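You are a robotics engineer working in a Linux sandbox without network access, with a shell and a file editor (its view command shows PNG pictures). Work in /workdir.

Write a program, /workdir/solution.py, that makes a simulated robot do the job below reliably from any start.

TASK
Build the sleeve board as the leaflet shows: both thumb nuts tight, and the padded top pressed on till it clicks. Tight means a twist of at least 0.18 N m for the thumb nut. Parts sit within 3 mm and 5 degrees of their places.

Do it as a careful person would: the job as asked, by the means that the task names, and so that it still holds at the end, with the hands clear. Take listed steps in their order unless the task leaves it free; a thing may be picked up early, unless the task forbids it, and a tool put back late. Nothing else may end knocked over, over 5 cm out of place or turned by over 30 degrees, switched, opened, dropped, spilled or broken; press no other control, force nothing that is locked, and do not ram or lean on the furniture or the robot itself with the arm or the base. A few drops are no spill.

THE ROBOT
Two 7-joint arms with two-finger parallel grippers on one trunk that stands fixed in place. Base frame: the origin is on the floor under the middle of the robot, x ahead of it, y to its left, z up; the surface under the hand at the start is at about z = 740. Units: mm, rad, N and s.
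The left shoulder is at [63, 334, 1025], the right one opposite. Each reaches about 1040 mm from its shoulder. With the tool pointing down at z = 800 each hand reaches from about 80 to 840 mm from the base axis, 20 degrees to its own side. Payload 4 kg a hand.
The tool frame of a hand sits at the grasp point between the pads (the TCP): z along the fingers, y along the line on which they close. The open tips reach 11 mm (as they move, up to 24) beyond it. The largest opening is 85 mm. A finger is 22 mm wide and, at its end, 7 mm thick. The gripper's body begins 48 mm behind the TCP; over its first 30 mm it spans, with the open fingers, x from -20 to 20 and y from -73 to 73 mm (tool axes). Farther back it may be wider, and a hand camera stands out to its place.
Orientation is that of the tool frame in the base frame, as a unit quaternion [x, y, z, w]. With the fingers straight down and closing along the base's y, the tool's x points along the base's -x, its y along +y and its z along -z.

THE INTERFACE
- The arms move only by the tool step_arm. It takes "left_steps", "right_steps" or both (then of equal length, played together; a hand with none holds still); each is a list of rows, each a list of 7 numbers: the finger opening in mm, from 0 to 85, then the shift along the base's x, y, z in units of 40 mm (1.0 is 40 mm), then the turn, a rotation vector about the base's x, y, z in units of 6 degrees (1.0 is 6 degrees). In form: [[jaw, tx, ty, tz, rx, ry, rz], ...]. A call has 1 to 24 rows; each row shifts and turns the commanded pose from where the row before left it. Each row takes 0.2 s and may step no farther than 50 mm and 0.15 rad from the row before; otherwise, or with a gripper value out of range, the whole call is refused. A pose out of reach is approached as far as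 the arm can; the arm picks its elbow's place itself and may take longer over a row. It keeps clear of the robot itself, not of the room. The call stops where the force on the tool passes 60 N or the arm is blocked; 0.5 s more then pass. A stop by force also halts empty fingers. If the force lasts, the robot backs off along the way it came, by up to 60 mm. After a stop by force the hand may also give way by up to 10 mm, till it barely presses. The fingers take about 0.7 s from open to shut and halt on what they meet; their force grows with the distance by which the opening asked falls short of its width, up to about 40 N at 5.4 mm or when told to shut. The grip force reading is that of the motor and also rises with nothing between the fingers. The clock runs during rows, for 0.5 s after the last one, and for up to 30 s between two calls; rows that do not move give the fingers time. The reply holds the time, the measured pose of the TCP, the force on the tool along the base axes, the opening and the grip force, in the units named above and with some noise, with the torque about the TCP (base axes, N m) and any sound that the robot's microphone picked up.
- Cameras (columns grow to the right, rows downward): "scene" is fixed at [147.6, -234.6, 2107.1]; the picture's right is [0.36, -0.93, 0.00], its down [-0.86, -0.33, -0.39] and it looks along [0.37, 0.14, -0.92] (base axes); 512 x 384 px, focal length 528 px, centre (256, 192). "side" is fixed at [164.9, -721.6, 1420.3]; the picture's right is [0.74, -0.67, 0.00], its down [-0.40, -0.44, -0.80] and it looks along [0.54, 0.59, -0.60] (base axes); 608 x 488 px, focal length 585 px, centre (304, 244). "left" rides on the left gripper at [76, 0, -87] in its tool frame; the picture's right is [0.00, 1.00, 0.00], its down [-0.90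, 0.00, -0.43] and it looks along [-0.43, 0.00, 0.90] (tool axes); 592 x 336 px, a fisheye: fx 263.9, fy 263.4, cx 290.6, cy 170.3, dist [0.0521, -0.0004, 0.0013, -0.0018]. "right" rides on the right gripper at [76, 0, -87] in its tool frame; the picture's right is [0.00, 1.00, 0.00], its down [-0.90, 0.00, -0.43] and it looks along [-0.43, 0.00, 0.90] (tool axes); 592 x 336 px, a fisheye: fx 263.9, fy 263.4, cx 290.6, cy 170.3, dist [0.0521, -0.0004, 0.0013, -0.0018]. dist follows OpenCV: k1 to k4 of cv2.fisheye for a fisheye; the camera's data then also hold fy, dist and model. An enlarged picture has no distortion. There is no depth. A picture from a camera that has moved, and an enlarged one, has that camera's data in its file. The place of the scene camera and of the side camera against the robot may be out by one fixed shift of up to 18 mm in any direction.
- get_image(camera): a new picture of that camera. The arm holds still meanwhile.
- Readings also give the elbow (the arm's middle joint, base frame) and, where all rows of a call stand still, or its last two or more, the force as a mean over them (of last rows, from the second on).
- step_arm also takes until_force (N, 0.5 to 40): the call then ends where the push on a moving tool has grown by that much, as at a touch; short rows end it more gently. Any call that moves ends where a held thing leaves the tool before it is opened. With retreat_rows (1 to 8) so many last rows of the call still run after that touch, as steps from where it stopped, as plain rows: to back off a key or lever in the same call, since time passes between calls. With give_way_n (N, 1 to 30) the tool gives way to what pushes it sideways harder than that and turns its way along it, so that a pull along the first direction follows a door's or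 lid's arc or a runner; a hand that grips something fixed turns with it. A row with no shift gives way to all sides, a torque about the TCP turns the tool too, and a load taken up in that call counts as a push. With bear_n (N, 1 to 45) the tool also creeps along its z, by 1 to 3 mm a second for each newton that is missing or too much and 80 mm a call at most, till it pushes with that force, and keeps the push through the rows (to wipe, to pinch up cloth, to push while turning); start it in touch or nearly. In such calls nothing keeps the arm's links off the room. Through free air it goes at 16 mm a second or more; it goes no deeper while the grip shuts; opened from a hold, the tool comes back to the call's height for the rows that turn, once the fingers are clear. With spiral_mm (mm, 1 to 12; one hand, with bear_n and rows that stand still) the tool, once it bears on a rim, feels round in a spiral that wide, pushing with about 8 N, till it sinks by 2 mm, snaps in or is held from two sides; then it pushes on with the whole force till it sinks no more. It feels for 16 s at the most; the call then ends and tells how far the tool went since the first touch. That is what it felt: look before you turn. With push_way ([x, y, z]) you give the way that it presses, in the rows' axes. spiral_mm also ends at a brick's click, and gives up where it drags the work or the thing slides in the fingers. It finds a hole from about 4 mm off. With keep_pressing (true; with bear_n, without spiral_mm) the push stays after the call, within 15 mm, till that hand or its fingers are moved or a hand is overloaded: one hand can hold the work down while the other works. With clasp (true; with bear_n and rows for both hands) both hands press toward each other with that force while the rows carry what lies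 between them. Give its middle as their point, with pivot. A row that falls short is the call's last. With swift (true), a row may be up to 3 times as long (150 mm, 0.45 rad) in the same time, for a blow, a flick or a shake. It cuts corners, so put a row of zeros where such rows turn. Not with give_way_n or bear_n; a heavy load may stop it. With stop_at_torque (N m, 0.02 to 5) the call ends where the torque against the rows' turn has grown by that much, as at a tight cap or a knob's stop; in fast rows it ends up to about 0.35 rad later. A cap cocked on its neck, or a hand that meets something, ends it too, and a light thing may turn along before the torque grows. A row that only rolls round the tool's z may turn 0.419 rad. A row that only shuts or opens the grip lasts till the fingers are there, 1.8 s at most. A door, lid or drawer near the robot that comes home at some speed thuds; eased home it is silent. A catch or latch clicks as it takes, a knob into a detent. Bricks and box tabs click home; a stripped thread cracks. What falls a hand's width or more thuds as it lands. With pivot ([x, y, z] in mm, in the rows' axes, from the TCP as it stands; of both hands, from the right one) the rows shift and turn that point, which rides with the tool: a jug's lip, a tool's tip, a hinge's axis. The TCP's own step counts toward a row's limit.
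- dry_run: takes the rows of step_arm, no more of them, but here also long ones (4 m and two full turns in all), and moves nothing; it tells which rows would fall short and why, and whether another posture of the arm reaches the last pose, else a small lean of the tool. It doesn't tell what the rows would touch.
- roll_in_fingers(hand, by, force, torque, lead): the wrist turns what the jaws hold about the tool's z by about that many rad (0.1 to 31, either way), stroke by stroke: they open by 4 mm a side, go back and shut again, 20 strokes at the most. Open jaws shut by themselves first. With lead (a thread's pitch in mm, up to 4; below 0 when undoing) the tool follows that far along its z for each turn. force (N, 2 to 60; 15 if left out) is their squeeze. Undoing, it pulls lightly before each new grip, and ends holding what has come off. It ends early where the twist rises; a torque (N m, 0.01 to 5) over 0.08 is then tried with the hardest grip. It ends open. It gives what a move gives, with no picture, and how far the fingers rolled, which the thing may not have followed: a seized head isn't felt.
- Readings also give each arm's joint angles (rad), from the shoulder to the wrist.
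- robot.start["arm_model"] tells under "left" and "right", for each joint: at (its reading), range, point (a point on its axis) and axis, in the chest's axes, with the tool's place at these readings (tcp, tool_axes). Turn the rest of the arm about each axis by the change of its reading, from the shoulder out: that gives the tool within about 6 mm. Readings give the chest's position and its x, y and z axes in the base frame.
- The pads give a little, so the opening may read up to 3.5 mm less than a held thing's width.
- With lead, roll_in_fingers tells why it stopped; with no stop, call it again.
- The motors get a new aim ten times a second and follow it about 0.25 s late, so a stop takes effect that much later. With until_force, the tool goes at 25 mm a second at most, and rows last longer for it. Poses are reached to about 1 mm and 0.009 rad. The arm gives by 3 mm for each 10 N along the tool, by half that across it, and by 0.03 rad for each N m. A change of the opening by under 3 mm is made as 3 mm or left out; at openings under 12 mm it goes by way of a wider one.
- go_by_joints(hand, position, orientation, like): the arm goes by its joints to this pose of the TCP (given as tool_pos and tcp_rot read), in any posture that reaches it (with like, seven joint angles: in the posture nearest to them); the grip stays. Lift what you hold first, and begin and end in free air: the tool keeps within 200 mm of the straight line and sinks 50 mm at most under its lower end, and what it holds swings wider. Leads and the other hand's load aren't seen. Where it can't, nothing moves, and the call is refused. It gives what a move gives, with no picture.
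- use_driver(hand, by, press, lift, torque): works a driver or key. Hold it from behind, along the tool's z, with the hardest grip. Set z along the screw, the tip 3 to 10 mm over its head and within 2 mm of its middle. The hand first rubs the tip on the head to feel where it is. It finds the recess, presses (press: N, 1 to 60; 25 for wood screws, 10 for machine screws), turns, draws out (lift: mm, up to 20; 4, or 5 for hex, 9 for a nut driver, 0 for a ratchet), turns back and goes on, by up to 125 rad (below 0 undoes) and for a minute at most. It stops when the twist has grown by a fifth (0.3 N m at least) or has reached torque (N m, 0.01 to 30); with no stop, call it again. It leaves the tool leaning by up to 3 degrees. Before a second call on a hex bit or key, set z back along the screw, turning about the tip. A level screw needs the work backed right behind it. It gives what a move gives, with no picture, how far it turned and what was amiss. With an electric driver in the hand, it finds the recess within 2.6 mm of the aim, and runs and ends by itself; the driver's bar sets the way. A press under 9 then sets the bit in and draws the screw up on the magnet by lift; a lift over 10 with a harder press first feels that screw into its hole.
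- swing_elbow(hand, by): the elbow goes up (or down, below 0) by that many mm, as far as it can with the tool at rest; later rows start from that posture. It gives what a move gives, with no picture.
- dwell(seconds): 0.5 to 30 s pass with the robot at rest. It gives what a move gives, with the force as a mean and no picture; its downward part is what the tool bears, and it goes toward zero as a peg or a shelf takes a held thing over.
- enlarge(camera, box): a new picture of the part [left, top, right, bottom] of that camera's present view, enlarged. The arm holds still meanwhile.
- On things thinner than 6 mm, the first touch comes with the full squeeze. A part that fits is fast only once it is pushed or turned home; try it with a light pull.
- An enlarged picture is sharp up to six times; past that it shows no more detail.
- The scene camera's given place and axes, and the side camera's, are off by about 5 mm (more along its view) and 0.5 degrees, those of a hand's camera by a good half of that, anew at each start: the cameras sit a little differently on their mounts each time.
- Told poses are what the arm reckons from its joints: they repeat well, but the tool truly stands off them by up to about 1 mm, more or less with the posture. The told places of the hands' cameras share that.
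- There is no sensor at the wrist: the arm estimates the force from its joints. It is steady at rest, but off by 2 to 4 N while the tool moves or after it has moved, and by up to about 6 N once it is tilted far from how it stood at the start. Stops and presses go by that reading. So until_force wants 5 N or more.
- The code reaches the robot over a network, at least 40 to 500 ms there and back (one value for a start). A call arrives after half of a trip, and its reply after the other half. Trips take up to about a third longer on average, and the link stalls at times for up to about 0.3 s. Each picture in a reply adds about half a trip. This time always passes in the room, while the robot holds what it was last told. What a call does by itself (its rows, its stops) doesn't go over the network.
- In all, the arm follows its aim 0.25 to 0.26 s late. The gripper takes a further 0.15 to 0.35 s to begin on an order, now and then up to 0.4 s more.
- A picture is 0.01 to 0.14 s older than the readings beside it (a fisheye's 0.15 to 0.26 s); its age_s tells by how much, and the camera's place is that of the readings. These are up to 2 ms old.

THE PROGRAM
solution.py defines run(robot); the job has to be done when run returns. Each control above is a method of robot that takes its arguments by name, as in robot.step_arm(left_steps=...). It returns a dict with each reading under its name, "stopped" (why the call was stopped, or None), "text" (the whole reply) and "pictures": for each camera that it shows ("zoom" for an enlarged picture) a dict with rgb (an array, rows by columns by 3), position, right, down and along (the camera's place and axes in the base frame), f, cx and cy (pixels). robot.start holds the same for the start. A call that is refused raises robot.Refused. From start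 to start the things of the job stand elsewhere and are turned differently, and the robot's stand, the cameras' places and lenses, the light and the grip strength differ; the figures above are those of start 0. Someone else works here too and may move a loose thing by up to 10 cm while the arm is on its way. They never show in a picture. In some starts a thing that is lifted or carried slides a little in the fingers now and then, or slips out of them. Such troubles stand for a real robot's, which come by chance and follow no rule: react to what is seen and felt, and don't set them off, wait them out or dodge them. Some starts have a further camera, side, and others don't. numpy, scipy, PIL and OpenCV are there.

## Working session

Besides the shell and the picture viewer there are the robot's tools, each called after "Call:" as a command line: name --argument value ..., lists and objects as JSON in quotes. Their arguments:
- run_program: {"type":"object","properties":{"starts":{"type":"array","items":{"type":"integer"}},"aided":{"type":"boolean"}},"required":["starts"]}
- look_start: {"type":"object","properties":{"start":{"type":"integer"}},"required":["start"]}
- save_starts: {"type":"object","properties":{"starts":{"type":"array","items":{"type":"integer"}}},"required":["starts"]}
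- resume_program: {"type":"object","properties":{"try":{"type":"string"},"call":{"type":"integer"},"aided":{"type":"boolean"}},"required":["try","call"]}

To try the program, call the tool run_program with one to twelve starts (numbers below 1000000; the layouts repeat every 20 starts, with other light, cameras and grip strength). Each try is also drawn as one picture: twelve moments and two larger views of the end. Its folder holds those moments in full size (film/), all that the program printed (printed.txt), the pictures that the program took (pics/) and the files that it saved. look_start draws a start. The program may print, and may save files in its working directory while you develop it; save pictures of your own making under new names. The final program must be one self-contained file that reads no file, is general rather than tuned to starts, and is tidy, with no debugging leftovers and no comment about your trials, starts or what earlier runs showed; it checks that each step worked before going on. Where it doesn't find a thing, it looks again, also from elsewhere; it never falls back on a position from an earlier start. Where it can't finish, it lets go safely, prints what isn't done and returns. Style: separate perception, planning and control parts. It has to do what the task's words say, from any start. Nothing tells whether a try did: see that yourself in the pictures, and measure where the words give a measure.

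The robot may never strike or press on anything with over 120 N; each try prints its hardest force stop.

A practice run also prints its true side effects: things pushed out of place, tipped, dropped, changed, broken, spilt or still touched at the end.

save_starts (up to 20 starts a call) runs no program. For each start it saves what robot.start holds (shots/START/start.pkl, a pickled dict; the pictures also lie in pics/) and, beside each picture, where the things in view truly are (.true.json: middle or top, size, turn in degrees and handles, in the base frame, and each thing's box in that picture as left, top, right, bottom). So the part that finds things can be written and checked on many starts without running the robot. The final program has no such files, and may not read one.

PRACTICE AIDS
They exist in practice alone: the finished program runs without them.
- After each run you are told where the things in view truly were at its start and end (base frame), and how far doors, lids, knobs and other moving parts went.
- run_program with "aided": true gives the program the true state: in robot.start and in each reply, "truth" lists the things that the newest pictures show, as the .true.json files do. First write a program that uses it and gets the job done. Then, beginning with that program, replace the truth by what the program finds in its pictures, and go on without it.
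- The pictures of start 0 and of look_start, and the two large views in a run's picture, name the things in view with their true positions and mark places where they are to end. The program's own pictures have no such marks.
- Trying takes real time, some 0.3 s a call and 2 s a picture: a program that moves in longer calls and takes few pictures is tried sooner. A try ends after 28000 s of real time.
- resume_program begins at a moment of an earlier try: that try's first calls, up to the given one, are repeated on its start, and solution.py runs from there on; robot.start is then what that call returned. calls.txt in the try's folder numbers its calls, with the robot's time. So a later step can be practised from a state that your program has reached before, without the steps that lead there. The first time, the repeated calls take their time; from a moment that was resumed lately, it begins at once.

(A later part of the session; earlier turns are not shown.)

```bash
cd /workdir && cat src/f_job.py
```

```text
class Job:
    """The steps of the leaflet. The left hand sets the small parts and the right one the boards."""

    # A step has as many attempts as there are nudges: shifts by which a part is offered anew.
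    NUDGES = ((0, 0), (0, 0), (0, 0), (1, 0), (-1, 0), (0, 1), (0, -1), (0, 0), (1.6, 0), (-1.6, 0))
    GRIP_X = 13.0           # the boards balance here

    def __init__(self, robot):
        self.robot = robot
        self.left, self.right = Hand(robot, "left"), Hand(robot, "right")
        self.base = None        # its pose, with x towards the outer bolt
        self.arm_is_on = False
        self.loose = []         # the (shape, top) of the small parts last seen lying loose
        self.failures = 0       # of the present step

    def steps(self):
        bolts = list(enumerate(("middle", "outer")))
        return ([("finding the small parts", self.survey), ("finding the base", self.prepare_base)]
                + [(f"the post on the {name} bolt", partial(self.fit_round, POST, k)) for k, name in bolts]
                + [("setting up the right camera", self.calibrate_right), ("the arm", partial(self.fit_board, ARM)),
                   ("pushing the arm down", self.push_arm_down)]
                + [(f"the washer on the {name} bolt", partial(self.fit_round, WASHER, k)) for k, name in bolts]
                + [step for k, name in bolts for step in (
                    (f"the nut on the {name} bolt", partial(self.fit_round, NUT, k)),
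                    (f"tightening the nut on the {name} bolt", partial(self.tighten, k)))]
                + [("the padded top", partial(self.fit_board, TOP)), ("pressing the top home", self.press_top_home)])

    def build(self):
        """Does the steps in their order. Returns the names of those that are not done."""
        steps = self.steps()
        for number, (name, step) in enumerate(steps):
            self.failures = 0
            while not self.attempt(name, step):
                self.failures += 1
                if self.failures == len(self.NUDGES):
                    return [name for name, _ in steps[number:]]
        return []

    def attempt(self, name, step):
        try:
            step()
            return True
        except (Trouble, self.robot.Refused) as trouble:
            print(f"{name}: {trouble}")
            for hand in (self.left, self.right):
                hand.aim = hand.pose
            return False

    def leave(self):
        for hand in (self.left, self.right):
            for name, action in (("emptying", hand.put_back), ("clearing", hand.park)):
                any(self.attempt(f"{name} the {hand.side} hand", action) for _ in range(3))

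    def use(self, hand):
        """The hand, with the other one out of its way."""
        (self.right if hand is self.left else self.left).park()
        return hand

    def bolt(self, k):
        return self.base.along(BOLTS_ON_BASE[k], BOLT_Z)

    def scene(self):
        self.left.park()
        self.right.park()
        return View(self.robot.get_image(camera="scene")["pictures"]["scene"])

    # ----- finding things

    def survey(self):
        hand = self.use(self.left)
        hand.park()
        for station in ([640, 350], [600, 150], [600, 520]):
            self.look_for_small_parts(hand, station)
            if len(self.loose) >= 4:
                marks = [(shape, np.r_[top[:2], LYING_Z[shape]]) for shape, top in self.loose]
                self.loose = hand.calibrate(marks, CLEAR_Z + 25)
                return
        raise Trouble("too few of them are in sight")

    def calibrate_right(self):
        if self.failures:
            self.find_base(self.use(self.left))
        marks = [(shape, self.base.along(x, z)) for shape, z in ((BOLT, BOLT_Z), (POST, POST_Z)) for x in BOLTS_ON_BASE]
        self.use(self.right).calibrate(marks, CLEAR_Z + 35)

    def look_for_small_parts(self, hand, station):
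        middle, half = np.r_[station, TRAY_Z], np.array([230.0, 200.0])
        hand.travel(hand.reach.survey_pose(middle, 1080.0), jaw=85.0)
        if hand.table_colour is None:
            hand.overview()
        view = hand.close_up(level_grid(middle, half, 50.0).reshape(-1, 3), 10.0)
        found = spot_small_parts(view, middle, half)
        if self.base is not None:
            seats = view.project(np.array([self.base.along(x, z) for x in BOLTS_ON_BASE
                                           for z in (POST_Z, WASHER_Z, NUT_Z)]))
            found = [(shape, top) for shape, top in found
                     if np.linalg.norm(seats - view.project(top), axis=1).min() > 12 * view.scale(top)]
        self.loose = found + [part for part in self.loose if (np.abs(part[1] - middle)[:2] > half).any()]

    def look_down_on(self, hand, place):
        hand.travel(hand.reach.survey_pose(place, ahead=0.0 if hand.load else 40.0), None if hand.load else 85.0)

    def picture_board(self, hand, guess):
        """A picture from above of the board near `guess`, and of what may stand on it."""
        if np.linalg.norm((guess.at - hand.pose.point([40, 0, 0]))[:2]) > 70:
            self.look_down_on(hand, guess.at)
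        return hand.close_up([guess.along(x, z) for x in (-185, 185) for z in (BASE_Z, ARM_Z)], 45.0)

    def spot_boards(self, hand, shape, z):
        """Yields rough poses of a board: where the scene camera has it, then from a look round."""
        guess, score = spot_board(self.scene(), shape, z, self.base)
        for place in [guess.at] * (score > 0.3) + [np.array([600.0, y, z]) for y in (0.0, -330.0, 330.0)]:
            self.look_down_on(hand, place)
            guess, score = spot_board(hand.overview(), shape, z, self.base)
            if score > 0.3:
                yield guess

    def find_base(self, hand):
        """Finds the base by the arm on it, or by its outline and the side on which the middle bolt stands."""
        for guess in self.spot_boards(hand, BASE, BASE_Z):
            view = self.picture_board(hand, guess)
            if self.arm_is_on:
                arm, quality = measure_mounted_arm(view, seat_on(self.base, ARM), guess)
                if quality > 0.5:
                    self.base = base_under(arm)
                    return
                continue
            outline, quality = measure_board(view, BASE, guess)
            if quality > GOOD_FIT:
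                view = hand.close_up(outline.along(0, BOLT_Z), 45.0)
                base, quality = best_fit((base, measure_upright(view, BOLT, base.along(BOLTS_ON_BASE[0], BOLT_Z), 4.0)[1])
                                         for base in (outline, outline.spun(np.pi)))
                if quality > GOOD_FIT:
                    self.base = base
                    return
        raise Trouble("the base is not in sight")

    def prepare_base(self):
        """Finds the base, and draws it nearer by a bolt if the hands need that."""
        hand = self.use(self.left)
        for _ in range(4):
            self.find_base(hand)
            if is_workable(self.base, self.left.reach, self.right.reach):
                return
            plan = plan_base_move(self.base, free_room(self.scene(), self.base), self.left.reach, self.right.reach)
            if plan is None:
                raise Trouble("there is no room to draw it within reach")
            self.draw_base(hand, *plan)
        raise Trouble("it does not come within reach")

    def draw_base(self, hand, k, poses):
        hand.hover(self.bolt(k), 30.0)
        tip, quality = measure_upright(hand.close_up(self.bolt(k), 20.0), BOLT, self.bolt(k), 6.0)
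        if quality < GOOD_FIT:
            raise Trouble("the base has been moved")
        grip = hand.reach.grip(tip.at - 45.0 * UP, hand.reach.easy_yaw(tip.at), BOLT_Z - 56.0, 2 * BOLT.radius)
        if grip is None:
            raise Trouble("its bolt stands out of reach")
        hand.descend(grip)
        hand.set_jaw(0.0)
        hand.feel(*(pose @ self.base.at_height(BASE_Z).inverse() @ grip for pose in poses), force=20.0)
        hand.set_jaw(30.0)

    # ----- what all parts share

    def measure_load(self, hand, also=(), slide=14.0):
        """Notes how the load now sits in the fingers. Returns the picture, or None if that fails."""
        shape, part = hand.load, hand.part
        if isinstance(shape, Board):
            view = hand.close_up(hand.pose.point([[-88, 0, 0], [67, 0, 0]]), 32.0)
        else:
            view = hand.close_up([part.at, part.point(-shape.height * UP), *also], shape.radius + 8)
        held, quality = measure_held(view, shape, hand.pose, hand.held, slide)
        if quality < 0.5 or held.tilt > 0.5:
            return None
        hand.held = held
        return view

    def check_load(self, hand, also=()):
        """Measures the load, and puts it back for a new grip if it sits badly."""
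        view = self.measure_load(hand, also)
        if view is None:
            hand.put_back()
            raise Trouble("it sat badly in the fingers")
        return view

    def lower(self, hand, seat):
        """Lowers the load towards its seat till it meets something. Tells whether it has gone on."""
        offer = seat.shifted(seat.axes[:, :2] @ self.NUDGES[self.failures])
        hand.close_in(offer.at_height(entry_height(hand.load) + 2.5) @ hand.held.inverse())
        lowest = offer.shifted(-2.0 * UP) @ hand.held.inverse()
        hand.feel(lowest, speed=3.0)
        for _ in range(2):
            if hand.part.at[2] > resting_height(hand.load) + 3.0:
                hand.wiggle()
                hand.feel(hand.aim.at_height(lowest.at[2]), speed=3.0)
        return self.is_on(hand)

    def is_on(self, hand):
        slide = 0.0 if hand.load is ARM else 14.0       # a bolt hides the hole that would tell it
        return self.measure_load(hand, slide=slide) is not None and has_entered(hand.load, hand.part)

    def press(self, shape, x, force):
        """Presses on a board with the shut fingertips. Returns how far it then stands above its seat."""
        spot = seat_on(self.base, shape).point([x, 0, 0])
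        hand = self.use(min((self.right, self.left), key=lambda h: max(h.reach.excess(Pose(spot + 45 * UP)), 0)))
        goal = hand.reach.grip(spot, hand.reach.easy_yaw(spot), spot[2], 0.0)
        if goal is None:
            raise Trouble(f"the {shape.name} lies out of reach")
        hand.travel(hand.reach.way_up(goal, hand.clear_z + 3.0)[-1], jaw=0.0)
        hand.descend(goal.shifted(-8.0 * UP), slack=np.inf)
        if hand.pose.at[2] < goal.at[2] - 5.0:
            raise Trouble(f"the {shape.name} is not under the fingers")
        if hand.pose.at[2] > goal.at[2] + 4.0:
            hand.wiggle()
        return hand.bear_down(force) - goal.at[2]

    # ----- posts, washers and nuts

    def seek_round(self, hand, shape):
        """Yields places where such a part may lie: known ones first, then from a look round."""
        for station in (None, [640, 350], [560, 60], [400, 330], [560, -200]):
            if station:
                self.look_for_small_parts(hand, station)
            for part in [part for part in self.loose if part[0] is shape]:
                self.loose = [other for other in self.loose if other is not part]
                yield part[1]

    def fetch_round(self, hand, shape):
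        for guess in self.seek_round(hand, shape):
            hand.hover(guess, 2 * shape.radius + 15)
            kind, part, quality = identify(hand.close_up(guess, shape.radius + 15), guess, 9.0, 10.0)
            if quality > GOOD_FIT and kind is shape:
                break
            if quality > GOOD_FIT:
                self.loose.append((kind, part.at))
        else:
            raise Trouble(f"no loose {shape.name} is in sight")
        yaw, foot = hand.reach.easy_yaw(part.at), part.at[2] - shape.height
        tips_z = foot + {POST: 45.0, WASHER: -4.5, NUT: 1.3}[shape]
        grip = hand.reach.grip(part.at - min(shape.height / 2, 6.0) * UP, yaw, tips_z, 2 * shape.radius)
        if grip is None:
            raise Trouble(f"the {shape.name} lies out of reach")
        hand.descend(grip, slack=6.0)
        part, quality = measure_upright(hand.close_up(part.at, shape.radius + 10), shape, part.at, 5.0, 1.0)
        if quality < 0.45:
            raise Trouble(f"the {shape.name} has been moved")
        hand.grip(shape, Pose.level(part.at, yaw), 2 * shape.radius)

    def sight_bolt(self, hand, k):
        """Holds the load beside the bolt and measures both. Returns the load's seat."""
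        shape, guess = hand.load, self.bolt(k)
        top = guess + (shape.height + 10.0) * UP
        yaw = hand.reach.carrying_yaw(top, hand.held)
        hand.travel(hand.reach.nearest(Pose.level(top + 25.0 * direction(yaw), yaw) @ hand.held.inverse()))
        tip, quality = measure_upright(self.check_load(hand, [guess]), BOLT, guess, 16.0)
        if quality < 0.7:
            self.find_base(hand)
            raise Trouble("the bolt was not in its place")
        self.base = base_with_bolt_at(self.base, k, tip.at)
        return Pose.level(tip.at, yaw).at_height(SEATED_Z[shape])

    def find_on_bolt(self, hand, shape, k):
        """Looks from up to three sides for such a part on the bolt. Returns its pose, or None."""
        for spin in (0.0, 1.2, -1.2):
            if spin > 0:
                self.find_base(hand)
            top = self.base.along(BOLTS_ON_BASE[k], SEATED_Z[shape] + 3.0 * (shape is NUT))
            hand.hover(top, 2 * shape.radius + 15, spin)
            part, quality = measure_upright(hand.close_up(top, shape.radius + 12), shape, top, 7.0, 3.0)
            if quality > 0.55:
                return part
        return None

    def fit_round(self, shape, k):
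        hand = self.use(self.left)
        if hand.load is None:
            if self.failures and self.find_on_bolt(hand, shape, k):
                return
            self.fetch_round(hand, shape)
        if not self.lower(hand, self.sight_bolt(hand, k)):
            raise Trouble("it did not go on")
        self.base = base_with_bolt_at(self.base, k, hand.part.at)
        hand.release()
        if not self.find_on_bolt(hand, shape, k):
            raise Trouble("it is not on the bolt")

    def tighten(self, k):
        """Runs the nut down with a light grip, then turns it home with the hardest."""
        hand = self.use(self.left)
        nut = self.find_on_bolt(hand, NUT, k)
        if nut is None:
            self.fit_round(NUT, k)
            raise Trouble("the nut had come off")
        z = nut.at[2] - NUT.height + 3.0 + fingertip_depth(2 * NUT.radius)
        hand.descend(hand_pose(np.r_[nut.at[:2], z], hand_yaw(hand.aim)))
        snug = any(hand.roll(31.0, 15, SNUG_TWIST) for _ in range(5))
        if snug:
            for _ in range(3):
                hand.roll(0.8, 60, FULL_TWIST)
        tight = snug and hand.roll(0.8, 60, PROOF_TWIST)
        self.base = base_with_bolt_at(self.base, k, hand.pose.at)
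        nut = self.find_on_bolt(hand, NUT, k)
        if not tight or nut is None or nut.at[2] > NUT_Z + 2.5:
            raise Trouble("the nut is not tight on its washer")

    # ----- the arm and the padded top

    def find_board(self, hand, shape):
        guesses = self.spot_boards(hand, shape, LYING_Z[shape])
        for guess in itertools.chain([seat_on(self.base, shape)] * bool(self.failures), guesses):
            pose, quality = measure_loose_board(self.picture_board(hand, guess), shape, guess)
            if quality > 0.5:
                return pose
        raise Trouble(f"the {shape.name} is not in sight")

    def fetch_board(self, hand, shape, part):
        width = shape.width_at(self.GRIP_X + 11.0)
        middle = part.point([self.GRIP_X, 0, -shape.height / 2])
        tips_z = middle[2] - shape.height / 2 - (10.0 if shape is ARM else 4.0)
        grip = hand.reach.grip(middle, part.yaw, max(tips_z, TABLE_Z + 1.0), width)
        if grip is None:
            raise Trouble(f"the {shape.name} lies out of reach")
        hand.travel(hand.reach.way_up(grip, max(hand.clear_z, grip.at[2] + 50.0))[-1], jaw=width + 17.0)
        view = hand.close_up(part.point([[-90, 0, 0], [150, 0, 0]]), 40.0)
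        part, quality = refine(view, shape, part, freedom(x=2, y=2, z=1, yaw=0.01, axes=part.axes))
        if quality < 0.45:
            raise Trouble(f"the {shape.name} has been moved")
        hand.descend(grip, slack=12.0)
        hand.grip(shape, part, width)
        hand.rise(hand.clear_z)
        back = max(hand.aim.at[0] - 590.0, 0.0)         # clear of the leaflet before it is swung round
        hand.move(hand.aim.shifted([-back, 0, 0]), settle=True)
        self.check_load(hand)

    def sight_seat(self, hand):
        """Holds the board beside its place and measures what it goes on. Returns its seat."""
        shape = hand.load
        mark, stations, z = (BOLT, BOLT_HOLES, BOLT_Z) if shape is ARM else (PEG_HOLE, PEG_HOLES, ARM_Z)
        seat = seat_on(self.base, shape)
        aside = -68.0 * np.sign(np.sin(hand.reach.heading(seat.at) - seat.yaw))
        fits = []
        for x in stations:
            pose = seat.shifted(seat.axes @ [x + 20.0, aside, 0]) @ hand.held.inverse()
            hand.travel(hand.reach.nearest(pose.at_height(hand.clear_z + 10.0)))
            fits.append(measure_upright(hand.close_up(seat.along(x, z), 22.0), mark, seat.along(x, z), 12.0))
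        places = [pose.at for pose, _ in fits]
        stretch = np.linalg.norm(places[1] - places[0]) - abs(stations[1] - stations[0])
        if min(quality for _, quality in fits) < 0.55 or abs(stretch) > 2.0:
            self.find_base(self.use(self.left))
            raise Trouble(f"the {mark.name}s were not in their places")
        seat = pose_through(places, stations, SEATED_Z[shape])
        self.base = base_under(seat)
        return seat

    def fit_board(self, shape):
        hand = self.use(self.right)
        if hand.load is None:
            if not self.failures:
                self.find_base(hand)
            part = self.find_board(hand, shape)
            if lies_over(part, seat_on(self.base, shape)) and has_entered(shape, part):
                return
            self.fetch_board(hand, shape, part)
        seat = self.sight_seat(hand)
        hand.travel(seat.at_height(entry_height(shape) + 12.0) @ hand.held.inverse())
        self.check_load(hand)
        if not self.lower(hand, seat):
            raise Trouble("it did not go on")
        hand.release()

    def push_arm_down(self):
        """Presses beyond the bolts, which frees an arm that has jammed aslant, and then between them."""
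        self.arm_is_on = True
        if self.failures:
            self.find_base(self.use(self.right))
            self.press(ARM, BOLT_HOLES[0] - 25.0, 14.0)
        self.press(ARM, BOLT_HOLES[1] + 25.0, 20.0)
        if self.press(ARM, np.mean(BOLT_HOLES), 14.0) > 2.2:
            raise Trouble("it sticks on the bolts")

    def press_top_home(self):
        for force in (32.0, 52.0):
            gaps = [self.press(TOP, x, force) for x in PEG_HOLES]
            if "snap" in self.left.sounds + self.right.sounds and max(gaps) < 3.0:
                return
        raise Trouble("it did not click")


def run(robot):
    job = Job(robot)
    undone = job.build()
    job.leave()
    print("Not done: " + "; ".join(undone) + "." if undone else "The sleeve board is built.")
```

```bash
cd /workdir && cat my/trace.py my/dev.py my/build.sh my/tr.sh my/ev.sh my/show.py my/sub.py; my/tr.sh 014_start1219 235 262
```

```text
# ---- dev tracing
import pickle as _pk, time as _time, sys as _sys
_ARM={'left': {'at': [-0.5702, 0.62832, -1.2802, 1.55718, 0.6072, 1.41319, 2.38656], 'range': [[-3.05433, 3.05433], [-2.19911, 2.19911], [-3.05433, 3.05433], [0.03491, 2.53073], [-3.05433, 3.05433], [-2.04204, 2.04204], [-3.05433, 3.05433]], 'point': [[60.0, 330.0, -128.4], [57.1, 334.5, 0.0], [157.7, 406.6, 170.2], [258.7, 469.2, 344.0], [405.3, 323.8, 314.8], [481.4, 252.0, 298.1], [481.2, 252.0, 130.6]], 'axis': [[0.0, 0.0, -1.0], [-0.5398, 0.8418, 0.0], [0.4947, 0.3172, 0.8091], [0.4978, 0.6596, -0.5631], [0.7189, -0.677, -0.1575], [0.6856, 0.728, 0.0005], [0.0, 0.0007, -1.0]], 'slides': [False, False, False, False, False, False, False], 'tcp': [481.2, 252.1, -11.4], 'tool_axes': [[-1.0, 0.0005, 0.0], [0.0005, 1.0, 0.0007], [0.0, 0.0007, -1.0]]}, 'right': {'at': [0.03875, 0.58975, -0.64525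, 1.30359, 0.34627, 1.36188, 2.46598], 'range': [[-3.05433, 3.05433], [-2.19911, 2.19911], [-3.05433, 3.05433], [0.03491, 2.53073], [-3.05433, 3.05433], [-2.04204, 2.04204], [-3.05433, 3.05433]], 'point': [[60.0, -330.0, -128.4], [60.2, -335.4, 0.0], [177.4, -337.2, 174.8], [290.9, -327.7, 351.8], [446.8, -195.6, 310.3], [527.6, -130.8, 288.2], [527.0, -130.5, 120.7]], 'axis': [[0.0, 0.0, 1.0], [-0.0388, 0.9992, 0.0], [-0.5557, -0.0216, -0.8311], [-0.5304, 0.779, 0.3344], [-0.7642, -0.6101, 0.2092], [-0.6235, 0.7818, 0.0027], [0.0031, -0.001, 1.0]], 'slides': [False, False, False, False, False, False, False], 'tcp': [526.6, -130.4, -21.3], 'tool_axes': [[-1.0, 0.0024, 0.0031], [0.0025, 1.0, 0.001], [-0.0031, 0.001, -1.0]]}}
_LOG=[]; _JOB=[None]
def _stack():
    f=_sys._getframe(2); o=[]
    while f:
        if type(f.f_locals.get('self')).__name__=='Job' and f.f_code.co_name not in('attempt','build','<genexpr>'): o.append(f.f_code.co_name)
        f=f.f_back
    return '<'.join(o[:2])
class _Traced:
    def __init__(s,r):
        s._r=r; s.start=dict(r.start); s.Refused=r.Refused; s.n=0; s.last=r.start; s.tag=''; s.tt={}
        if 'left' not in s.start.get('pictures',{}):
            s.start=dict(r.dwell(seconds=0.5)); s.start['arm_model']=r.start.get('arm_model',_ARM); s.start['pictures']={c:r.get_image(camera=c)['pictures'][c] for c in('left','right')}
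    def __getattr__(s,name):
        f=getattr(s._r,name)
        def g(**kw):
            t0=_time.time(); r=f(**kw); s.n+=1; dt=_time.time()-t0; s.tt[name]=s.tt.get(name,0)+dt; tag=_stack()
            if 'time' in r:
                s.last=r
                h=kw.get('hand') or ('left' if 'left_steps' in kw else 'right' if 'right_steps' in kw else getattr(s,'h','left')); s.h=h
                o=' '.join(f'{k[:5]}={v}' for k,v in kw.items() if not k.endswith('_steps') and k!='hand')
                extra={k:v for k,v in r.items() if k not in s.start and 'joints allow' not in k and k!='truth' and 'mean force' not in k and not k.startswith('stopped')}
                st=str(r['stopped'] or '').replace('the force on the tool changed by as much as was asked','TOUCH').split('; the commanded')[0]
                print(f"  #{s.n} {r['time']} ({dt:.0f}s) {tag} {name[:4]} {h[0]} {o} {r[h+'_tool_pos']} F{r[h+'_ft_force']} Tz{r[h+'_wrist_torque'][2]} w{r[h+'_width']} j{r[h+'_joint angles'][6]:.2f}",extra or '',st)
            for c,p in r.get('pictures',{}).items():
                q=dict(p); q['rgb']=cv2.imencode('.png',p['rgb'])[1]; J=_JOB[0]; H=getattr(J,kw.get('camera',''),None) if kw.get('camera') in('left','right') else None
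                pp=lambda x:None if x is None else (x.at.copy(),x.axes.copy())
                _LOG.append(dict(n=s.n,tag=tag,cam=kw.get('camera'),pic=q,read={k:v for k,v in s.last.items() if k not in('pictures','arm_model','truth')},
                    truth=r.get('truth'),mount=pp(H.mount) if H else None,held=pp(H.held) if H and H.load else None,load=H.load.name if H and H.load else None,tc=H.table_colour if H else None,base=pp(J.base)))
                print(f"  #{s.n} pic {kw.get('camera')} ({dt:.0f}s) {tag}")
            return r
        return g
def _fmt(x):
    if isinstance(x,Pose): return f'{x.at} r{np.round(np.degrees(Rotation.from_matrix(x.axes).as_rotvec()),2)}'
    if isinstance(x,(Round,Board)): return x.name
    if isinstance(x,(tuple,list)): return '('+' '.join(_fmt(y) for y in x)+')'
    if isinstance(x,float): return '%.2f'%x
    return str(x).replace('\n','') if isinstance(x,(np.ndarray,str,int,bool,np.bool_,type(None))) else ''
_depth=[0]
def _watch(name):
    f=globals()[name]
    def g(*a,**k):
        _depth[0]+=1
        try: r=f(*a,**k)
        finally: _depth[0]-=1
        if _depth[0]==0: print('     =',name,[x.name for x in a if isinstance(x,(Round,Board))],_fmt(r))
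        return r
    globals()[name]=g
for _n in _WATCH if '_WATCH' in globals() else 'refine measure_mounted_arm measure_upright measure_board measure_held identify spot_board spot_small_parts solve_mount plan_base_move free_room measure_loose_board has_entered'.split():
    if _n in globals(): _watch(_n)
_init=Job.__init__
def _i(s,r): _JOB[0]=s; _init(s,r)
Job.__init__=_i
_run=run
def run(robot):
    _so=_sys.stdout; _sys.stdout=open('trace.txt','w',buffering=1)
    try: _run2(robot)
    finally:
        _sys.stdout.close(); _sys.stdout=_so
        print(''.join(l[:160].rstrip()+'\n' for l in open('trace.txt') if not l.startswith('  ')),end='')
def _run2(robot):
    np.set_printoptions(precision=2,suppress=True,linewidth=2000)
    T=_Traced(robot); t0=_time.time()
    try: _run(T)
    finally:
        _pk.dump(_LOG,open('log.pkl','wb')); print('real',round(_time.time()-t0),{k:round(v) for k,v in T.tt.items()})
import pickle,glob,sys,time
for f in sorted(glob.glob('/workdir/src/[a-e]_*.py')): exec(compile(open(f).read(),f,'exec'))
np.set_printoptions(precision=3,suppress=True,linewidth=200)
def overlay(view,items,size=None):
    im=np.clip(view.rgb,0,255).astype(np.uint8)[...,::-1].copy()
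    for shape,pose in items:
        _,px,_,_=edge_pixels(view,shape,pose)
        for p in px[view.inside(px)]: cv2.circle(im,(int(round(p[0]*16)),int(round(p[1]*16))),14,(255,0,255),-1,cv2.LINE_AA,4)
    return im
def crop(view,im,P,half,size=400):
    c=view.project(np.array(P,float)); h=half*view.scale(np.array(P,float)); s=size/(2*h)
    M=np.array([[s,0,size/2-s*c[0]],[0,s,size/2-s*c[1]]]); return cv2.warpAffine(im,M,(size,size),flags=cv2.INTER_CUBIC)
def montage(t,cols,out):
    H=max(i.shape[0] for i in t); W=max(i.shape[1] for i in t)
    t=[np.pad(i,((0,H-i.shape[0]),(0,W-i.shape[1]),(0,0))) for i in t]
    while len(t)%cols: t.append(t[0]*0)
    cv2.imwrite(out,np.vstack([np.hstack(t[k:k+cols]) for k in range(0,len(t),cols)]))
def load(path):
    log=pickle.load(open(path,'rb'))
    for e in log:
        if e['pic']['rgb'].ndim<3: e['pic']['rgb']=cv2.imdecode(e['pic']['rgb'],1)
    return log
def hpose(e,side=None):
    side=side or e['cam']; r=e['read']
    return Pose(r[side+'_tool_pos'],Rotation.from_quat(r[side+'_tcp_rot']).as_matrix()@TOOL_IN_HAND)
def ev(e):
    m=e.get('mount'); side=e['cam']
    if side not in('left','right'): return View(e['pic'])
    return View(e['pic'],Pose(*m) if m else None,e.get('tc'),[(hpose(e),*b) for b in gripper_boxes(e['read'][side+'_width'])])
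import json
def truth(s):
    seen={}
    for f in glob.glob(f'shots/{s%20}/pics/*.true.json'):
        for th in json.load(open(f))['things']: seen.setdefault(th['name'],{})[tuple(th['centre'])]=th
    return {k:list(v.values()) for k,v in seen.items()}
#!/bin/sh
# usage: build.sh [extra dev files]; "final" builds without tracing
cd /workdir
if [ "$1" = final ]; then cat src/[a-f]_*.py > solution.py; else cat src/[a-f]_*.py "$@" my/trace.py > solution.py; fi
python3 -c "import solution" && python3 -m pyflakes solution.py 2>/dev/null; rm -rf __pycache__
#!/bin/sh
# tr.sh RUN from to : compact trace between call numbers
awk -v a=$2 -v b=$3 '{ if (match($0,/^  #[0-9]+/)) n=substr($0,4,RLENGTH-3)+0; if (n>=a && n<=b) print }' runs/$1/trace.txt | sed -E 's/ \([0-9]+s\)//; s/r\[0\. 0\. 0\.\] //; s/ +/ /g; s/stopped in row ([0-9]+) \((left|right) hand\)://; s/, /,/g; s/ Tz[-0-9.]+//; s/ step / /' | cut -c1-${4:-170}
#!/bin/sh
for r in runs/$1*; do echo "== $r"; awk '{ if (match($0,/^  #[0-9]+/)) {n=substr($0,4,RLENGTH-3); if (match($0,/heard.: .[a-z, ]+/)) print n": "substr($0,RSTART,RLENGTH)} else if ($0 !~ /^ / && $0 !~ /^real/) print n": "$0 }' $r/trace.txt | cut -c1-120; done
exec(open('my/dev.py').read())
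# usage: show.py run size cols tagsubstr|index...
log=load(glob.glob(f'runs/{sys.argv[1]}*/log.pkl')[0]); size=int(sys.argv[2]); cols=int(sys.argv[3]); T=[]
for i,e in enumerate(log):
    if any((a.isdigit() and int(a)==e['n']) or ('-' in a and a.replace('-','').isdigit() and int(a.split('-')[0])<=e['n']<=int(a.split('-')[1])) or (not a[0].isdigit() and a in e['tag']) for a in sys.argv[4:]):
        im=e['pic']['rgb'][...,::-1].copy(); s=size/max(im.shape[:2]); im=cv2.resize(im,None,fx=s,fy=s,interpolation=cv2.INTER_AREA)
        cv2.putText(im,f"#{e['n']} {e['tag']}",(3,14),0,0.45,(0,255,255),1); T.append(im)
montage(T,cols,'my/a.png')
def sub(p,*pairs):
    s=open(p).read()
    for a,b in pairs:
        assert s.count(a)==1,(p,a,s.count(a))
        s=s.replace(a,b)
    open(p,'w').write(s)
def between(p,a,b,new):
    s=open(p).read(); i=s.index(a); j=s.index(b,i); open(p,'w').write(s[:i]+new+s[j:])
 #235 723.0 fetch_round<fit_round l [611.6,212.1,776.8] F[0.3,0.3,2.5] w25.9 j-0.03 
 #236 725.1 sight_bolt<fit_round l [611.1,212.3,917.4] F[0.3,2.4,-1.2] w25.9 j-0.02 
 #237 728.9 sight_bolt<fit_round l [387.9,-62.7,907.5] F[0.4,0.7,-0.9] w25.9 j-0.14 
 #238 pic left measure_load<check_load
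 = measure_held ['thumb nut'] ([ 1.77 0.43 -19.65] r[-0.05 2.59 0. ] 0.69)
 = measure_upright ['bolt'] ([402.38 -80.92 867. ] 0.96)
 #239 731.2 lower<fit_round l [404.9,-82.1,908.9] F[0.8,1.1,-0.6] w25.9 j-0.13 
 #240 732.6 lower<fit_round l [404.3,-83.0,905.4] F[0.8,1.2,-0.5] w25.9 j-0.13 
 #241 734.0 lower<fit_round l [404.5,-82.7,901.4] F[1.6,1.1,-0.6] w25.9 j-0.13 
 #242 735.9 lower<fit_round l until=7.0 [404.4,-83.0,895.2] F[1.4,1.0,0.1] w25.9 j-0.13  TOUCH
 #243 740.1 lower<fit_round l until=14.0 [404.0,-83.2,891.7] F[-0.2,1.9,-2.1] w25.9 j-0.13 
 #244 741.9 lower<fit_round l until=7.0 [403.8,-82.9,888.7] F[-0.2,0.5,-0.6] w25.9 j-0.13  TOUCH
 #245 pic left measure_load<is_on
 = measure_held ['thumb nut'] ([ 2.15 0.41 -19.78] r[-0.75 3.36 -0.02] 0.51)
 = has_entered ['thumb nut'] True
 #246 744.2 fit_round l [403.8,-82.8,888.7] F[-0.5,0.7,-0.8] w40.8 j-0.14 
 #247 745.2 find_on_bolt<fit_round l [404.7,-83.3,911.4] F[0.8,-0.7,0.8] w40.8 j-0.13 
 #248 746.5 find_on_bolt<fit_round l [401.8,-80.7,911.2] F[0.3,1.7,-0.3] w40.8 j-0.12 
 #249 pic left find_on_bolt<fit_round
 = measure_upright ['thumb nut'] ([402.38 -81.32 870.88] 0.51)
 #250 751.8 scene<spot_boards l [350.5,560.3,999.1] F[0.6,1.5,-0.5] w40.8 j0.11 
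 #251 pic scene scene<spot_boards
 = spot_board ['base'] ([528. -72. 758.] 0.81)
 #252 757.6 look_down_on<spot_boards l [554.8,-42.4,1050.0] F[-0.1,1.3,1.3] w85.3 j-1.48 
 #253 pic left spot_boards<find_base
 = spot_board ['base'] ([584. -92. 758.] r[ 0. 0. 177.] 0.50)
 #254 pic left picture_board<find_base
 = measure_mounted_arm [] ([535.38 -84.7 849.3 ] r[ 0. 0. 178.69] 0.72)
 #255 762.9 find_on_bolt<fit_round l [403.0,-82.1,912.2] F[2.1,1.0,-1.2] w41.3 j-1.23 
 #256 pic left find_on_bolt<fit_round
 = measure_upright ['thumb nut'] ([402.71 -81.72 870.85] 0.50)
 #257 768.6 find_on_bolt<fit_round l [403.3,-82.6,912.0] F[1.4,1.8,0.1] w41.3 j0.86 
 #258 pic left find_on_bolt<fit_round
 = measure_upright ['thumb nut'] ([402.61 -81.18 870.93] 0.54)
the nut on the outer bolt: it is not on the bolt
 #259 772.5 find_on_bolt<fit_round l [403.6,-81.3,911.0] F[1.3,0.4,-0.4] w41.3 j-0.16 
 #260 pic left find_on_bolt<fit_round
 = measure_upright ['thumb nut'] ([402.46 -81.26 871.35] 0.51)
 #261 777.7 scene<spot_boards l [350.6,559.8,999.3] F[1.1,-0.2,-0.8] w41.3 j0.09 
 #262 pic scene scene<spot_boards
 = spot_board ['base'] ([528. -72. 758.] 0.81)
```

```bash
cd /workdir && my/ev.sh 014_start1219 | head; my/tr.sh 014_start1219 218 236; python3 my/show.py 014_start1219 330 4 200-260
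```

```text
== runs/014_start1219
209: the nut on the outer bolt: the thumb nut slipped out of the fingers
258: the nut on the outer bolt: it is not on the bolt
278: the nut on the outer bolt: no loose thumb nut is in sight
298: the nut on the outer bolt: no loose thumb nut is in sight
318: the nut on the outer bolt: no loose thumb nut is in sight
338: the nut on the outer bolt: no loose thumb nut is in sight
358: the nut on the outer bolt: no loose thumb nut is in sight
379: the nut on the outer bolt: no loose thumb nut is in sight
410: tightening the nut on the outer bolt: no loose thumb nut is in sight
 #218 683.5 find_on_bolt<fit_round l [404.3,-80.8,910.3] F[0.9,0.2,-0.4] w41.6 j-1.17 
 #219 pic left find_on_bolt<fit_round
 = measure_upright ['thumb nut'] ([407.23 -79.89 862.69] 0.23)
 #220 689.2 find_on_bolt<fit_round l [404.5,-81.0,910.1] F[1.2,0.8,-0.8] w41.6 j0.92 
 #221 pic left find_on_bolt<fit_round
 = measure_upright ['thumb nut'] ([400.01 -85.77 863.95] 0.23)
 #222 695.5 look_for_small_parts<seek_round l [608.1,330.1,1058.2] F[0.3,0.5,-0.9] w85.3 j-1.03 
 #223 697.5 look_for_small_parts<seek_round l [638.6,391.4,1080.1] F[0.3,-0.6,0.5] w85.3 j-1.38 
 #224 pic left look_for_small_parts<seek_round
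 = spot_small_parts [] ((thumb nut [610.76 213.27 759.05]))
 #225 702.6 fetch_round<fit_round l [611.5,214.9,911.3] F[0.1,1.1,-0.9] w41.6 j-0.03 
 #226 pic left fetch_round<fit_round
 = identify [] (thumb nut [610.37 212.6 759.01] 0.59)
 #227 706.9 look_for_small_parts<seek_round l [579.3,96.5,1079.8] F[0.0,2.1,-1.0] w84.8 j-1.42 
 #228 pic left look_for_small_parts<seek_round
 = spot_small_parts [] ((thumb nut [610.52 212.76 759.19]))
 #229 711.4 fetch_round<fit_round l [611.0,214.9,911.1] F[1.0,0.6,-0.1] w40.8 j-0.03 
 #230 pic left fetch_round<fit_round
 = identify [] (thumb nut [610.74 212.62 759.15] 0.61)
 #231 713.3 fetch_round<fit_round l [611.2,212.4,911.1] F[-0.1,1.1,-1.0] w40.8 j-0.03 
 #232 718.9 fetch_round<fit_round l until=7.0 [611.2,212.4,793.8] F[-0.2,0.4,-0.9] w40.8 j-0.03 
 #233 721.0 fetch_round<fit_round l until=7.0 [610.8,212.4,775.2] F[-0.6,1.6,1.3] w40.8 j-0.03  TOUCH
 #234 pic left fetch_round<fit_round
 = measure_upright ['thumb nut'] ([610.73 212.66 759.24] 0.54)
 #235 723.0 fetch_round<fit_round l [611.6,212.1,776.8] F[0.3,0.3,2.5] w25.9 j-0.03 
 #236 725.1 sight_bolt<fit_round l [611.1,212.3,917.4] F[0.3,2.4,-1.2] w25.9 j-0.02 
```

View /workdir/my/a.png

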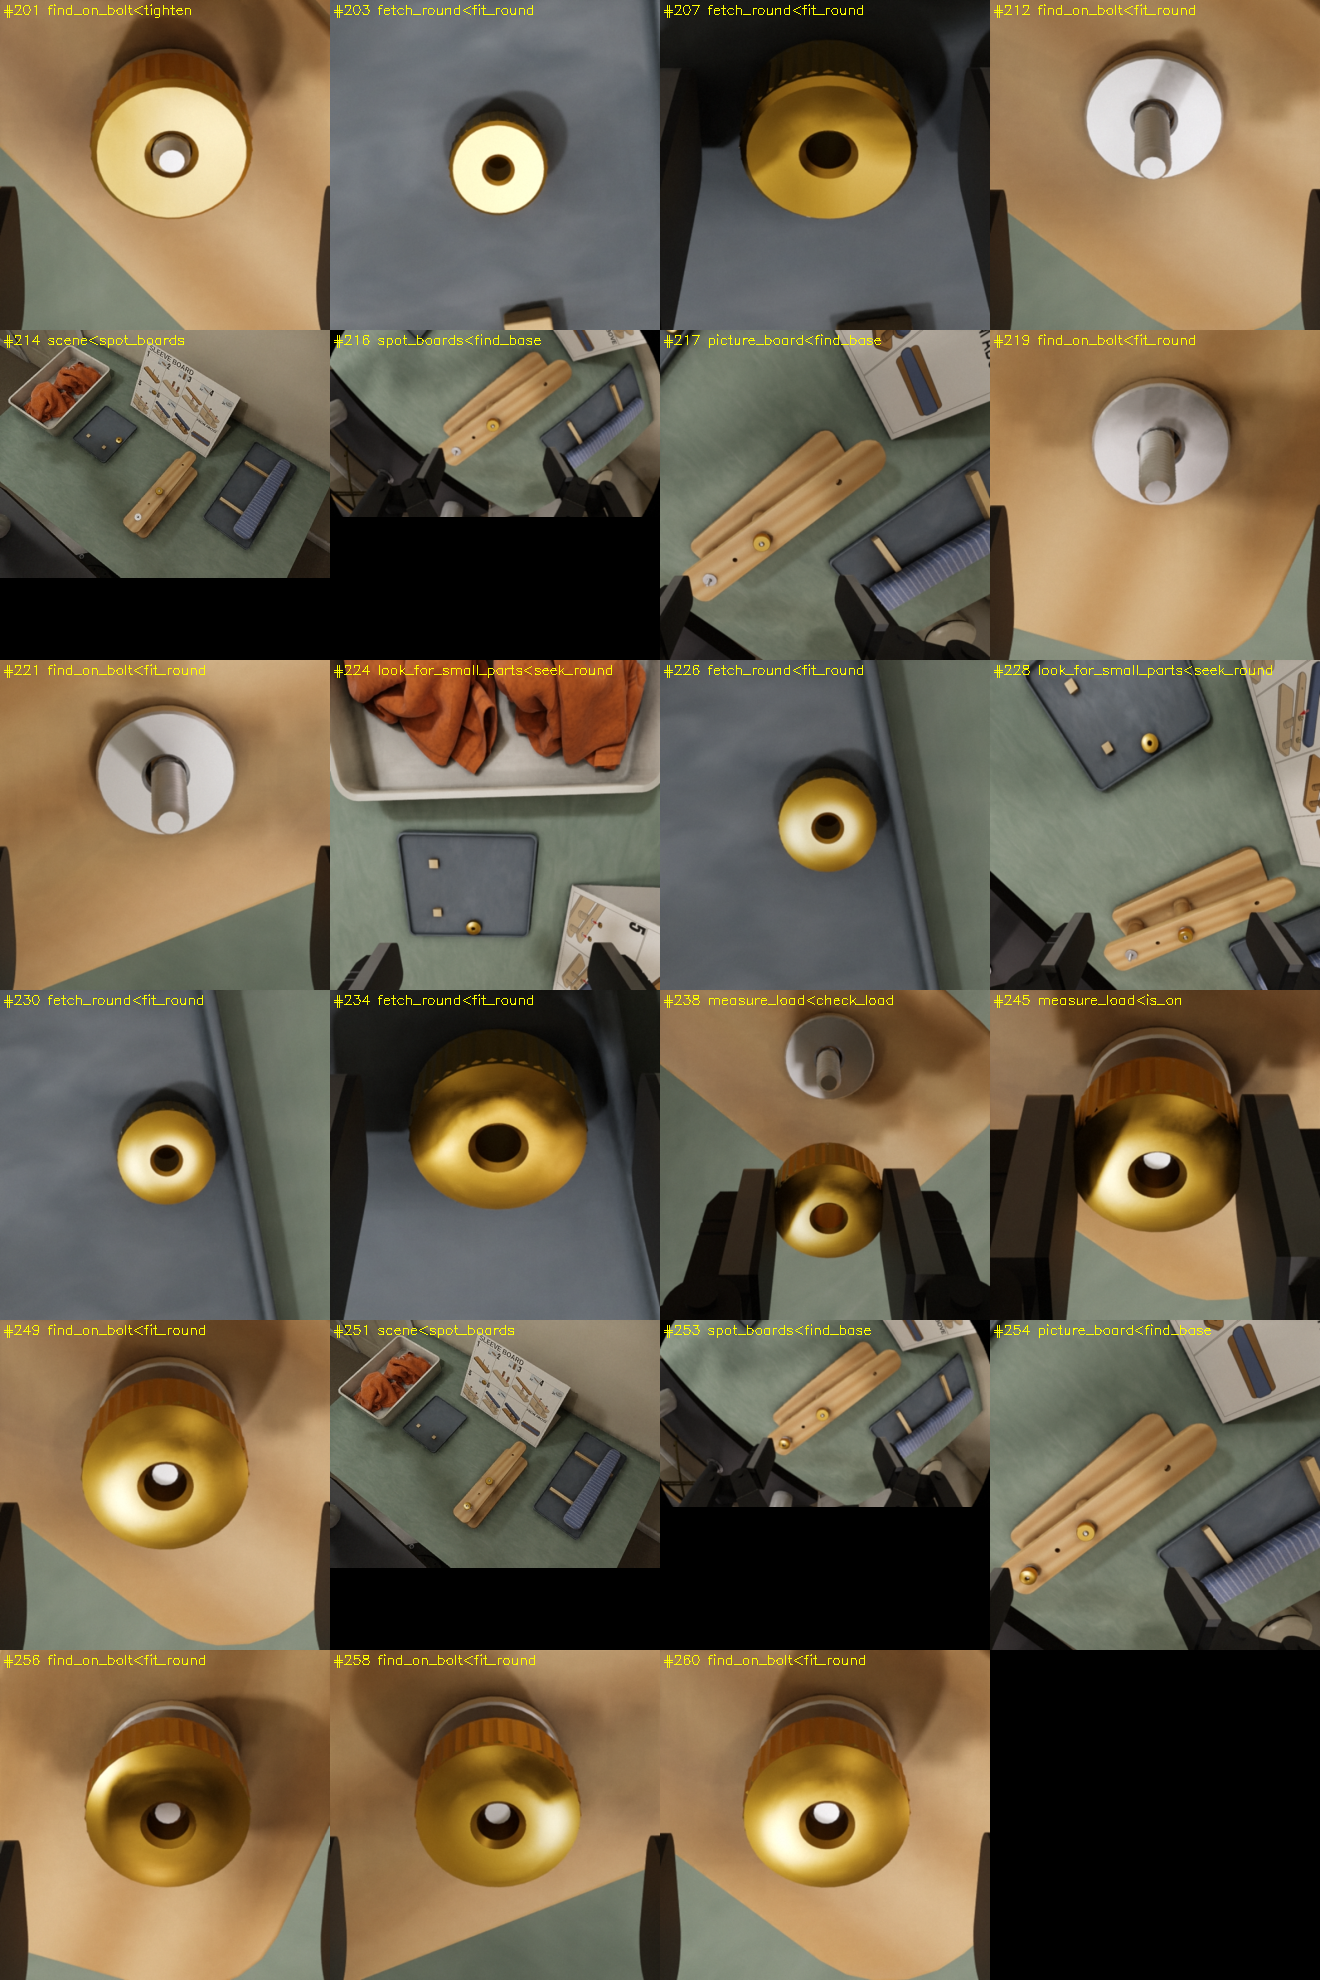

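```bash
cd /workdir && my/tr.sh 014_start1219 204 210 220; grep -n "roll" runs/014_start1219/trace.txt | cut -c1-420 | tail -22; tail -30 runs/014_start1219/printed.txt | cut -c1-300; ls runs/014_start1219
```

```text
 #204 650.6 fetch_round<fit_round l [601.9,241.0,911.2] F[1.1,1.1,-2.1] w41.3 j0.02 
 #205 656.2 fetch_round<fit_round l until=7.0 [602.3,241.5,793.5] F[0.2,1.6,0.1] w41.3 j0.03 
 #206 658.0 fetch_round<fit_round l until=7.0 [602.0,241.1,771.7] F[0.7,1.1,-0.2] w41.3 j0.03 
 #207 pic left fetch_round<fit_round
 = measure_upright ['thumb nut'] ([601.91 241.44 759.26] 0.84)
 #208 660.3 fetch_round<fit_round l [601.9,241.1,771.7] F[0.9,0.8,-0.2] w25.7 j0.03 
 #209 661.9 sight_bolt<fit_round l [601.8,241.9,860.1] F[-0.5,1.0,0.4] w0.0 j0.02  the held thing left the tool
the nut on the outer bolt: the thumb nut slipped out of the fingers
 #210 663.5 find_on_bolt<fit_round l [601.8,241.9,911.5] F[-0.3,0.7,-1.0] w0.0 j0.02 
301:  #192 449.2 (142s) tighten roll l by=31.0 force=15 torqu=0.08 lead=1.0 [517.6, -83.0, 882.4] F[1.0, 1.0, 0.6] Tz0.0 w38.1 j2.95 {'fingers rolled': 15.882, 'strokes': 6} 
302:  #193 521.9 (155s) tighten roll l by=31.0 force=15 torqu=0.08 lead=1.0 [517.7, -82.5, 879.7] F[0.4, -0.2, -0.6] Tz0.1 w35.9 j2.79 {'fingers rolled': 15.533, 'strokes': 6} 
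303:  #194 563.3 (87s) tighten roll l by=31.0 force=15 torqu=0.08 lead=1.0 [517.1, -82.8, 879.7] F[0.6, 0.9, 0.6] Tz-0.21 w36.5 j2.02 {'fingers rolled': 5.812, 'strokes': 4} the twist at the wrist rose to the torque asked for
304:  #195 578.0 (35s) tighten roll l by=0.8 force=60 torqu=0.45 lead=1.0 [517.5, -82.7, 879.9] F[0.7, 1.5, 0.1] Tz0.04 w36.5 j2.57 {'fingers rolled': 0.332, 'strokes': 2} the twist at the wrist rose to the torque asked for
305:  #196 600.8 (43s) tighten roll l by=0.8 force=60 torqu=0.45 lead=1.0 [517.9, -82.7, 879.9] F[1.6, 0.1, 0.0] Tz-0.03 w36.5 j1.93 {'fingers rolled': 0.192, 'strokes': 2} the twist at the wrist rose to the torque asked for
306:  #197 617.9 (39s) tighten roll l by=0.8 force=60 torqu=0.45 lead=1.0 [517.8, -82.8, 879.8] F[0.0, 0.3, 1.2] Tz0.07 w37.3 j2.64 {'fingers rolled': 0.803, 'strokes': 2} 
307:  #198 638.9 (41s) tighten roll l by=0.8 force=60 torqu=0.3 lead=1.0 [518.0, -82.7, 880.3] F[-0.4, 0.1, -1.1] Tz-0.01 w36.5 j1.93 {'fingers rolled': 0.035, 'strokes': 2} the twist at the wrist rose to the torque asked for
888:  #580 1580.2 (24s) tighten roll l by=31.0 force=15 torqu=0.08 lead=1.0 [402.3, -81.7, 884.3] F[1.8, 1.2, 0.6] Tz0.1 w37.3 j-1.47 {'fingers rolled': 0.157, 'strokes': 2} the twist at the wrist rose to the torque asked for
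889:  #581 1586.5 (13s) tighten roll l by=0.8 force=60 torqu=0.45 lead=1.0 [402.5, -81.1, 884.2] F[0.3, 1.2, 0.6] Tz-0.05 w36.5 j-0.66 {'fingers rolled': 0.803, 'strokes': 1} 
890:  #582 1593.1 (13s) tighten roll l by=0.8 force=60 torqu=0.45 lead=1.0 [402.0, -81.5, 884.1] F[1.8, 2.0, -0.9] Tz0.09 w35.9 j0.11 {'fingers rolled': 0.803, 'strokes': 1} 
891:  #583 1599.7 (13s) tighten roll l by=0.8 force=60 torqu=0.45 lead=1.0 [402.9, -81.2, 884.0] F[0.8, 1.4, -0.2] Tz0.06 w36.5 j0.88 {'fingers rolled': 0.803, 'strokes': 1} 
892:  #584 1606.3 (14s) tighten roll l by=0.8 force=60 torqu=0.3 lead=1.0 [403.0, -81.4, 883.9] F[1.5, 1.2, -0.5] Tz-0.06 w36.5 j1.62 {'fingers rolled': 0.803, 'strokes': 1} 
1059:real 2356 {'step_arm': 1309, 'get_image': 41, 'enlarge': 195, 'roll_in_fingers': 620, 'go_by_joints': 16}
the nut on the outer bolt: the thumb nut slipped out of the fingers
the nut on the outer bolt: it is not on the bolt
the nut on the outer bolt: no loose thumb nut is in sight
the nut on the outer bolt: no loose thumb nut is in sight
the nut on the outer bolt: no loose thumb nut is in sight
the nut on the outer bolt: no loose thumb nut is in sight
the nut on the outer bolt: no loose thumb nut is in sight
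the nut on the outer bolt: no loose thumb nut is in sight
tightening the nut on the outer bolt: no loose thumb nut is in sight
tightening the nut on the outer bolt: no loose thumb nut is in sight
tightening the nut on the outer bolt: no loose thumb nut is in sight
tightening the nut on the outer bolt: no loose thumb nut is in sight
tightening the nut on the outer bolt: no loose thumb nut is in sight
tightening the nut on the outer bolt: no loose thumb nut is in sight
tightening the nut on the outer bolt: the nut is not tight on its washer
tightening the nut on the outer bolt: no loose thumb nut is in sight
tightening the nut on the outer bolt: no loose thumb nut is in sight
tightening the nut on the outer bolt: no loose thumb nut is in sight
Not done: tightening the nut on the outer bolt; the padded top; pressing the top home.
real 2356 {'step_arm': 1309, 'get_image': 41, 'enlarge': 195, 'roll_in_fingers': 620, 'go_by_joints': 16}
calls.txt
film
film.png
log.pkl
pics
printed.txt
solution.py
trace.txt
```

```bash
cd /workdir && my/tr.sh 014_start1219 576 592 200 | grep -v roll; ls my/*.py | tr '\n' ' '; sed -n 240,252p runs/014_start1219/calls.txt | cut -c1-150; my/ev.sh 014_start1214; my/ev.sh 014_start1201
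```

```text
 #576 1564.1 find_on_bolt<tighten l [404.9,-80.5,912.3] F[1.1,0.6,0.1] w40.8 j-1.56 
 #577 pic left find_on_bolt<tighten
 = measure_upright ['thumb nut'] ([402.53 -81.46 871.13] 0.58)
 #578 1565.8 tighten l [402.9,-82.2,912.2] F[0.5,1.1,0.9] w40.8 j-1.57 
 #579 1568.0 tighten l until=7.0 [402.4,-82.1,884.6] F[0.9,1.3,0.2] w40.8 j-1.59 
 #585 1607.5 find_on_bolt<tighten l [403.1,-81.0,911.6] F[-0.6,0.6,-0.3] w35.9 j1.65 
 #586 1612.1 find_on_bolt<tighten l [403.0,-81.2,911.3] F[0.9,2.4,0.9] w41.3 j-0.19 
 #587 pic left find_on_bolt<tighten
 = measure_upright ['thumb nut'] ([402.47 -81.16 870.46] 0.52)
 #588 1617.2 scene<spot_boards l [350.1,560.3,999.3] F[-0.3,1.4,0.2] w41.3 j0.07 
 #589 pic scene scene<spot_boards
 = spot_board ['base'] ([528. -72. 758.] 0.81)
 #590 1623.1 look_down_on<spot_boards l [553.0,-42.2,1050.5] F[0.1,1.6,0.5] w85.3 j-1.51 
 #591 pic left spot_boards<find_base
 = spot_board ['base'] ([584. -92. 758.] r[ 0. 0. 177.] 0.51)
 #592 pic left picture_board<find_base
 = measure_mounted_arm [] ([535.41 -84.67 849.07] r[ 0. 0. 178.65] 0.73)
my/cam.py my/dev.py my/e1.py my/e2.py my/e3.py my/e4.py my/lib0.py my/logmont.py my/mont.py my/reach.py my/rolls.py my/show.py my/show2.py my/sub.py my/t1.py my/t10.py my/t11.py my/t12.py my/t13.py my/t14.py my/t15.py my/t16.py my/t17.py my/t18.py my/t19.py my/t2.py my/t20.py my/t21.py my/t22.py my/t23.py my/t24.py my/t25.py my/t26.py my/t27.py my/t28.py my/t29.py my/t3.py my/t30.py my/t4.py my/t5.py my/t6.py my/t7.py my/t8.py my/t9.py my/trace.py my/x_t2.py my/x_t3.py my/x_torque.py 240 732.6 s step_arm
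241 734.0 s step_arm
242 735.9 s step_arm
243 740.1 s step_arm
244 741.9 s step_arm
245 742.1 s enlarge
246 744.2 s step_arm
247 745.2 s step_arm
248 746.5 s step_arm
249 746.8 s enlarge
250 751.8 s step_arm
251 752.0 s get_image
252 757.6 s step_arm
== runs/014_start1214
267: the padded top: the base is not in sight
293: the padded top: it did not go on
312: heard': 'snap
327: The sleeve board is built.
== runs/014_start1201
65: the post on the outer bolt: the post slipped out of the fingers
89: heard': 'thud
89: the post on the outer bolt: the post slipped out of the fingers
114: the post on the outer bolt: no loose post is in sight
139: the post on the outer bolt: no loose post is in sight
334: the nut on the outer bolt: the thumb nut slipped out of the fingers
422: heard': 'snap
435: The sleeve board is built.
```

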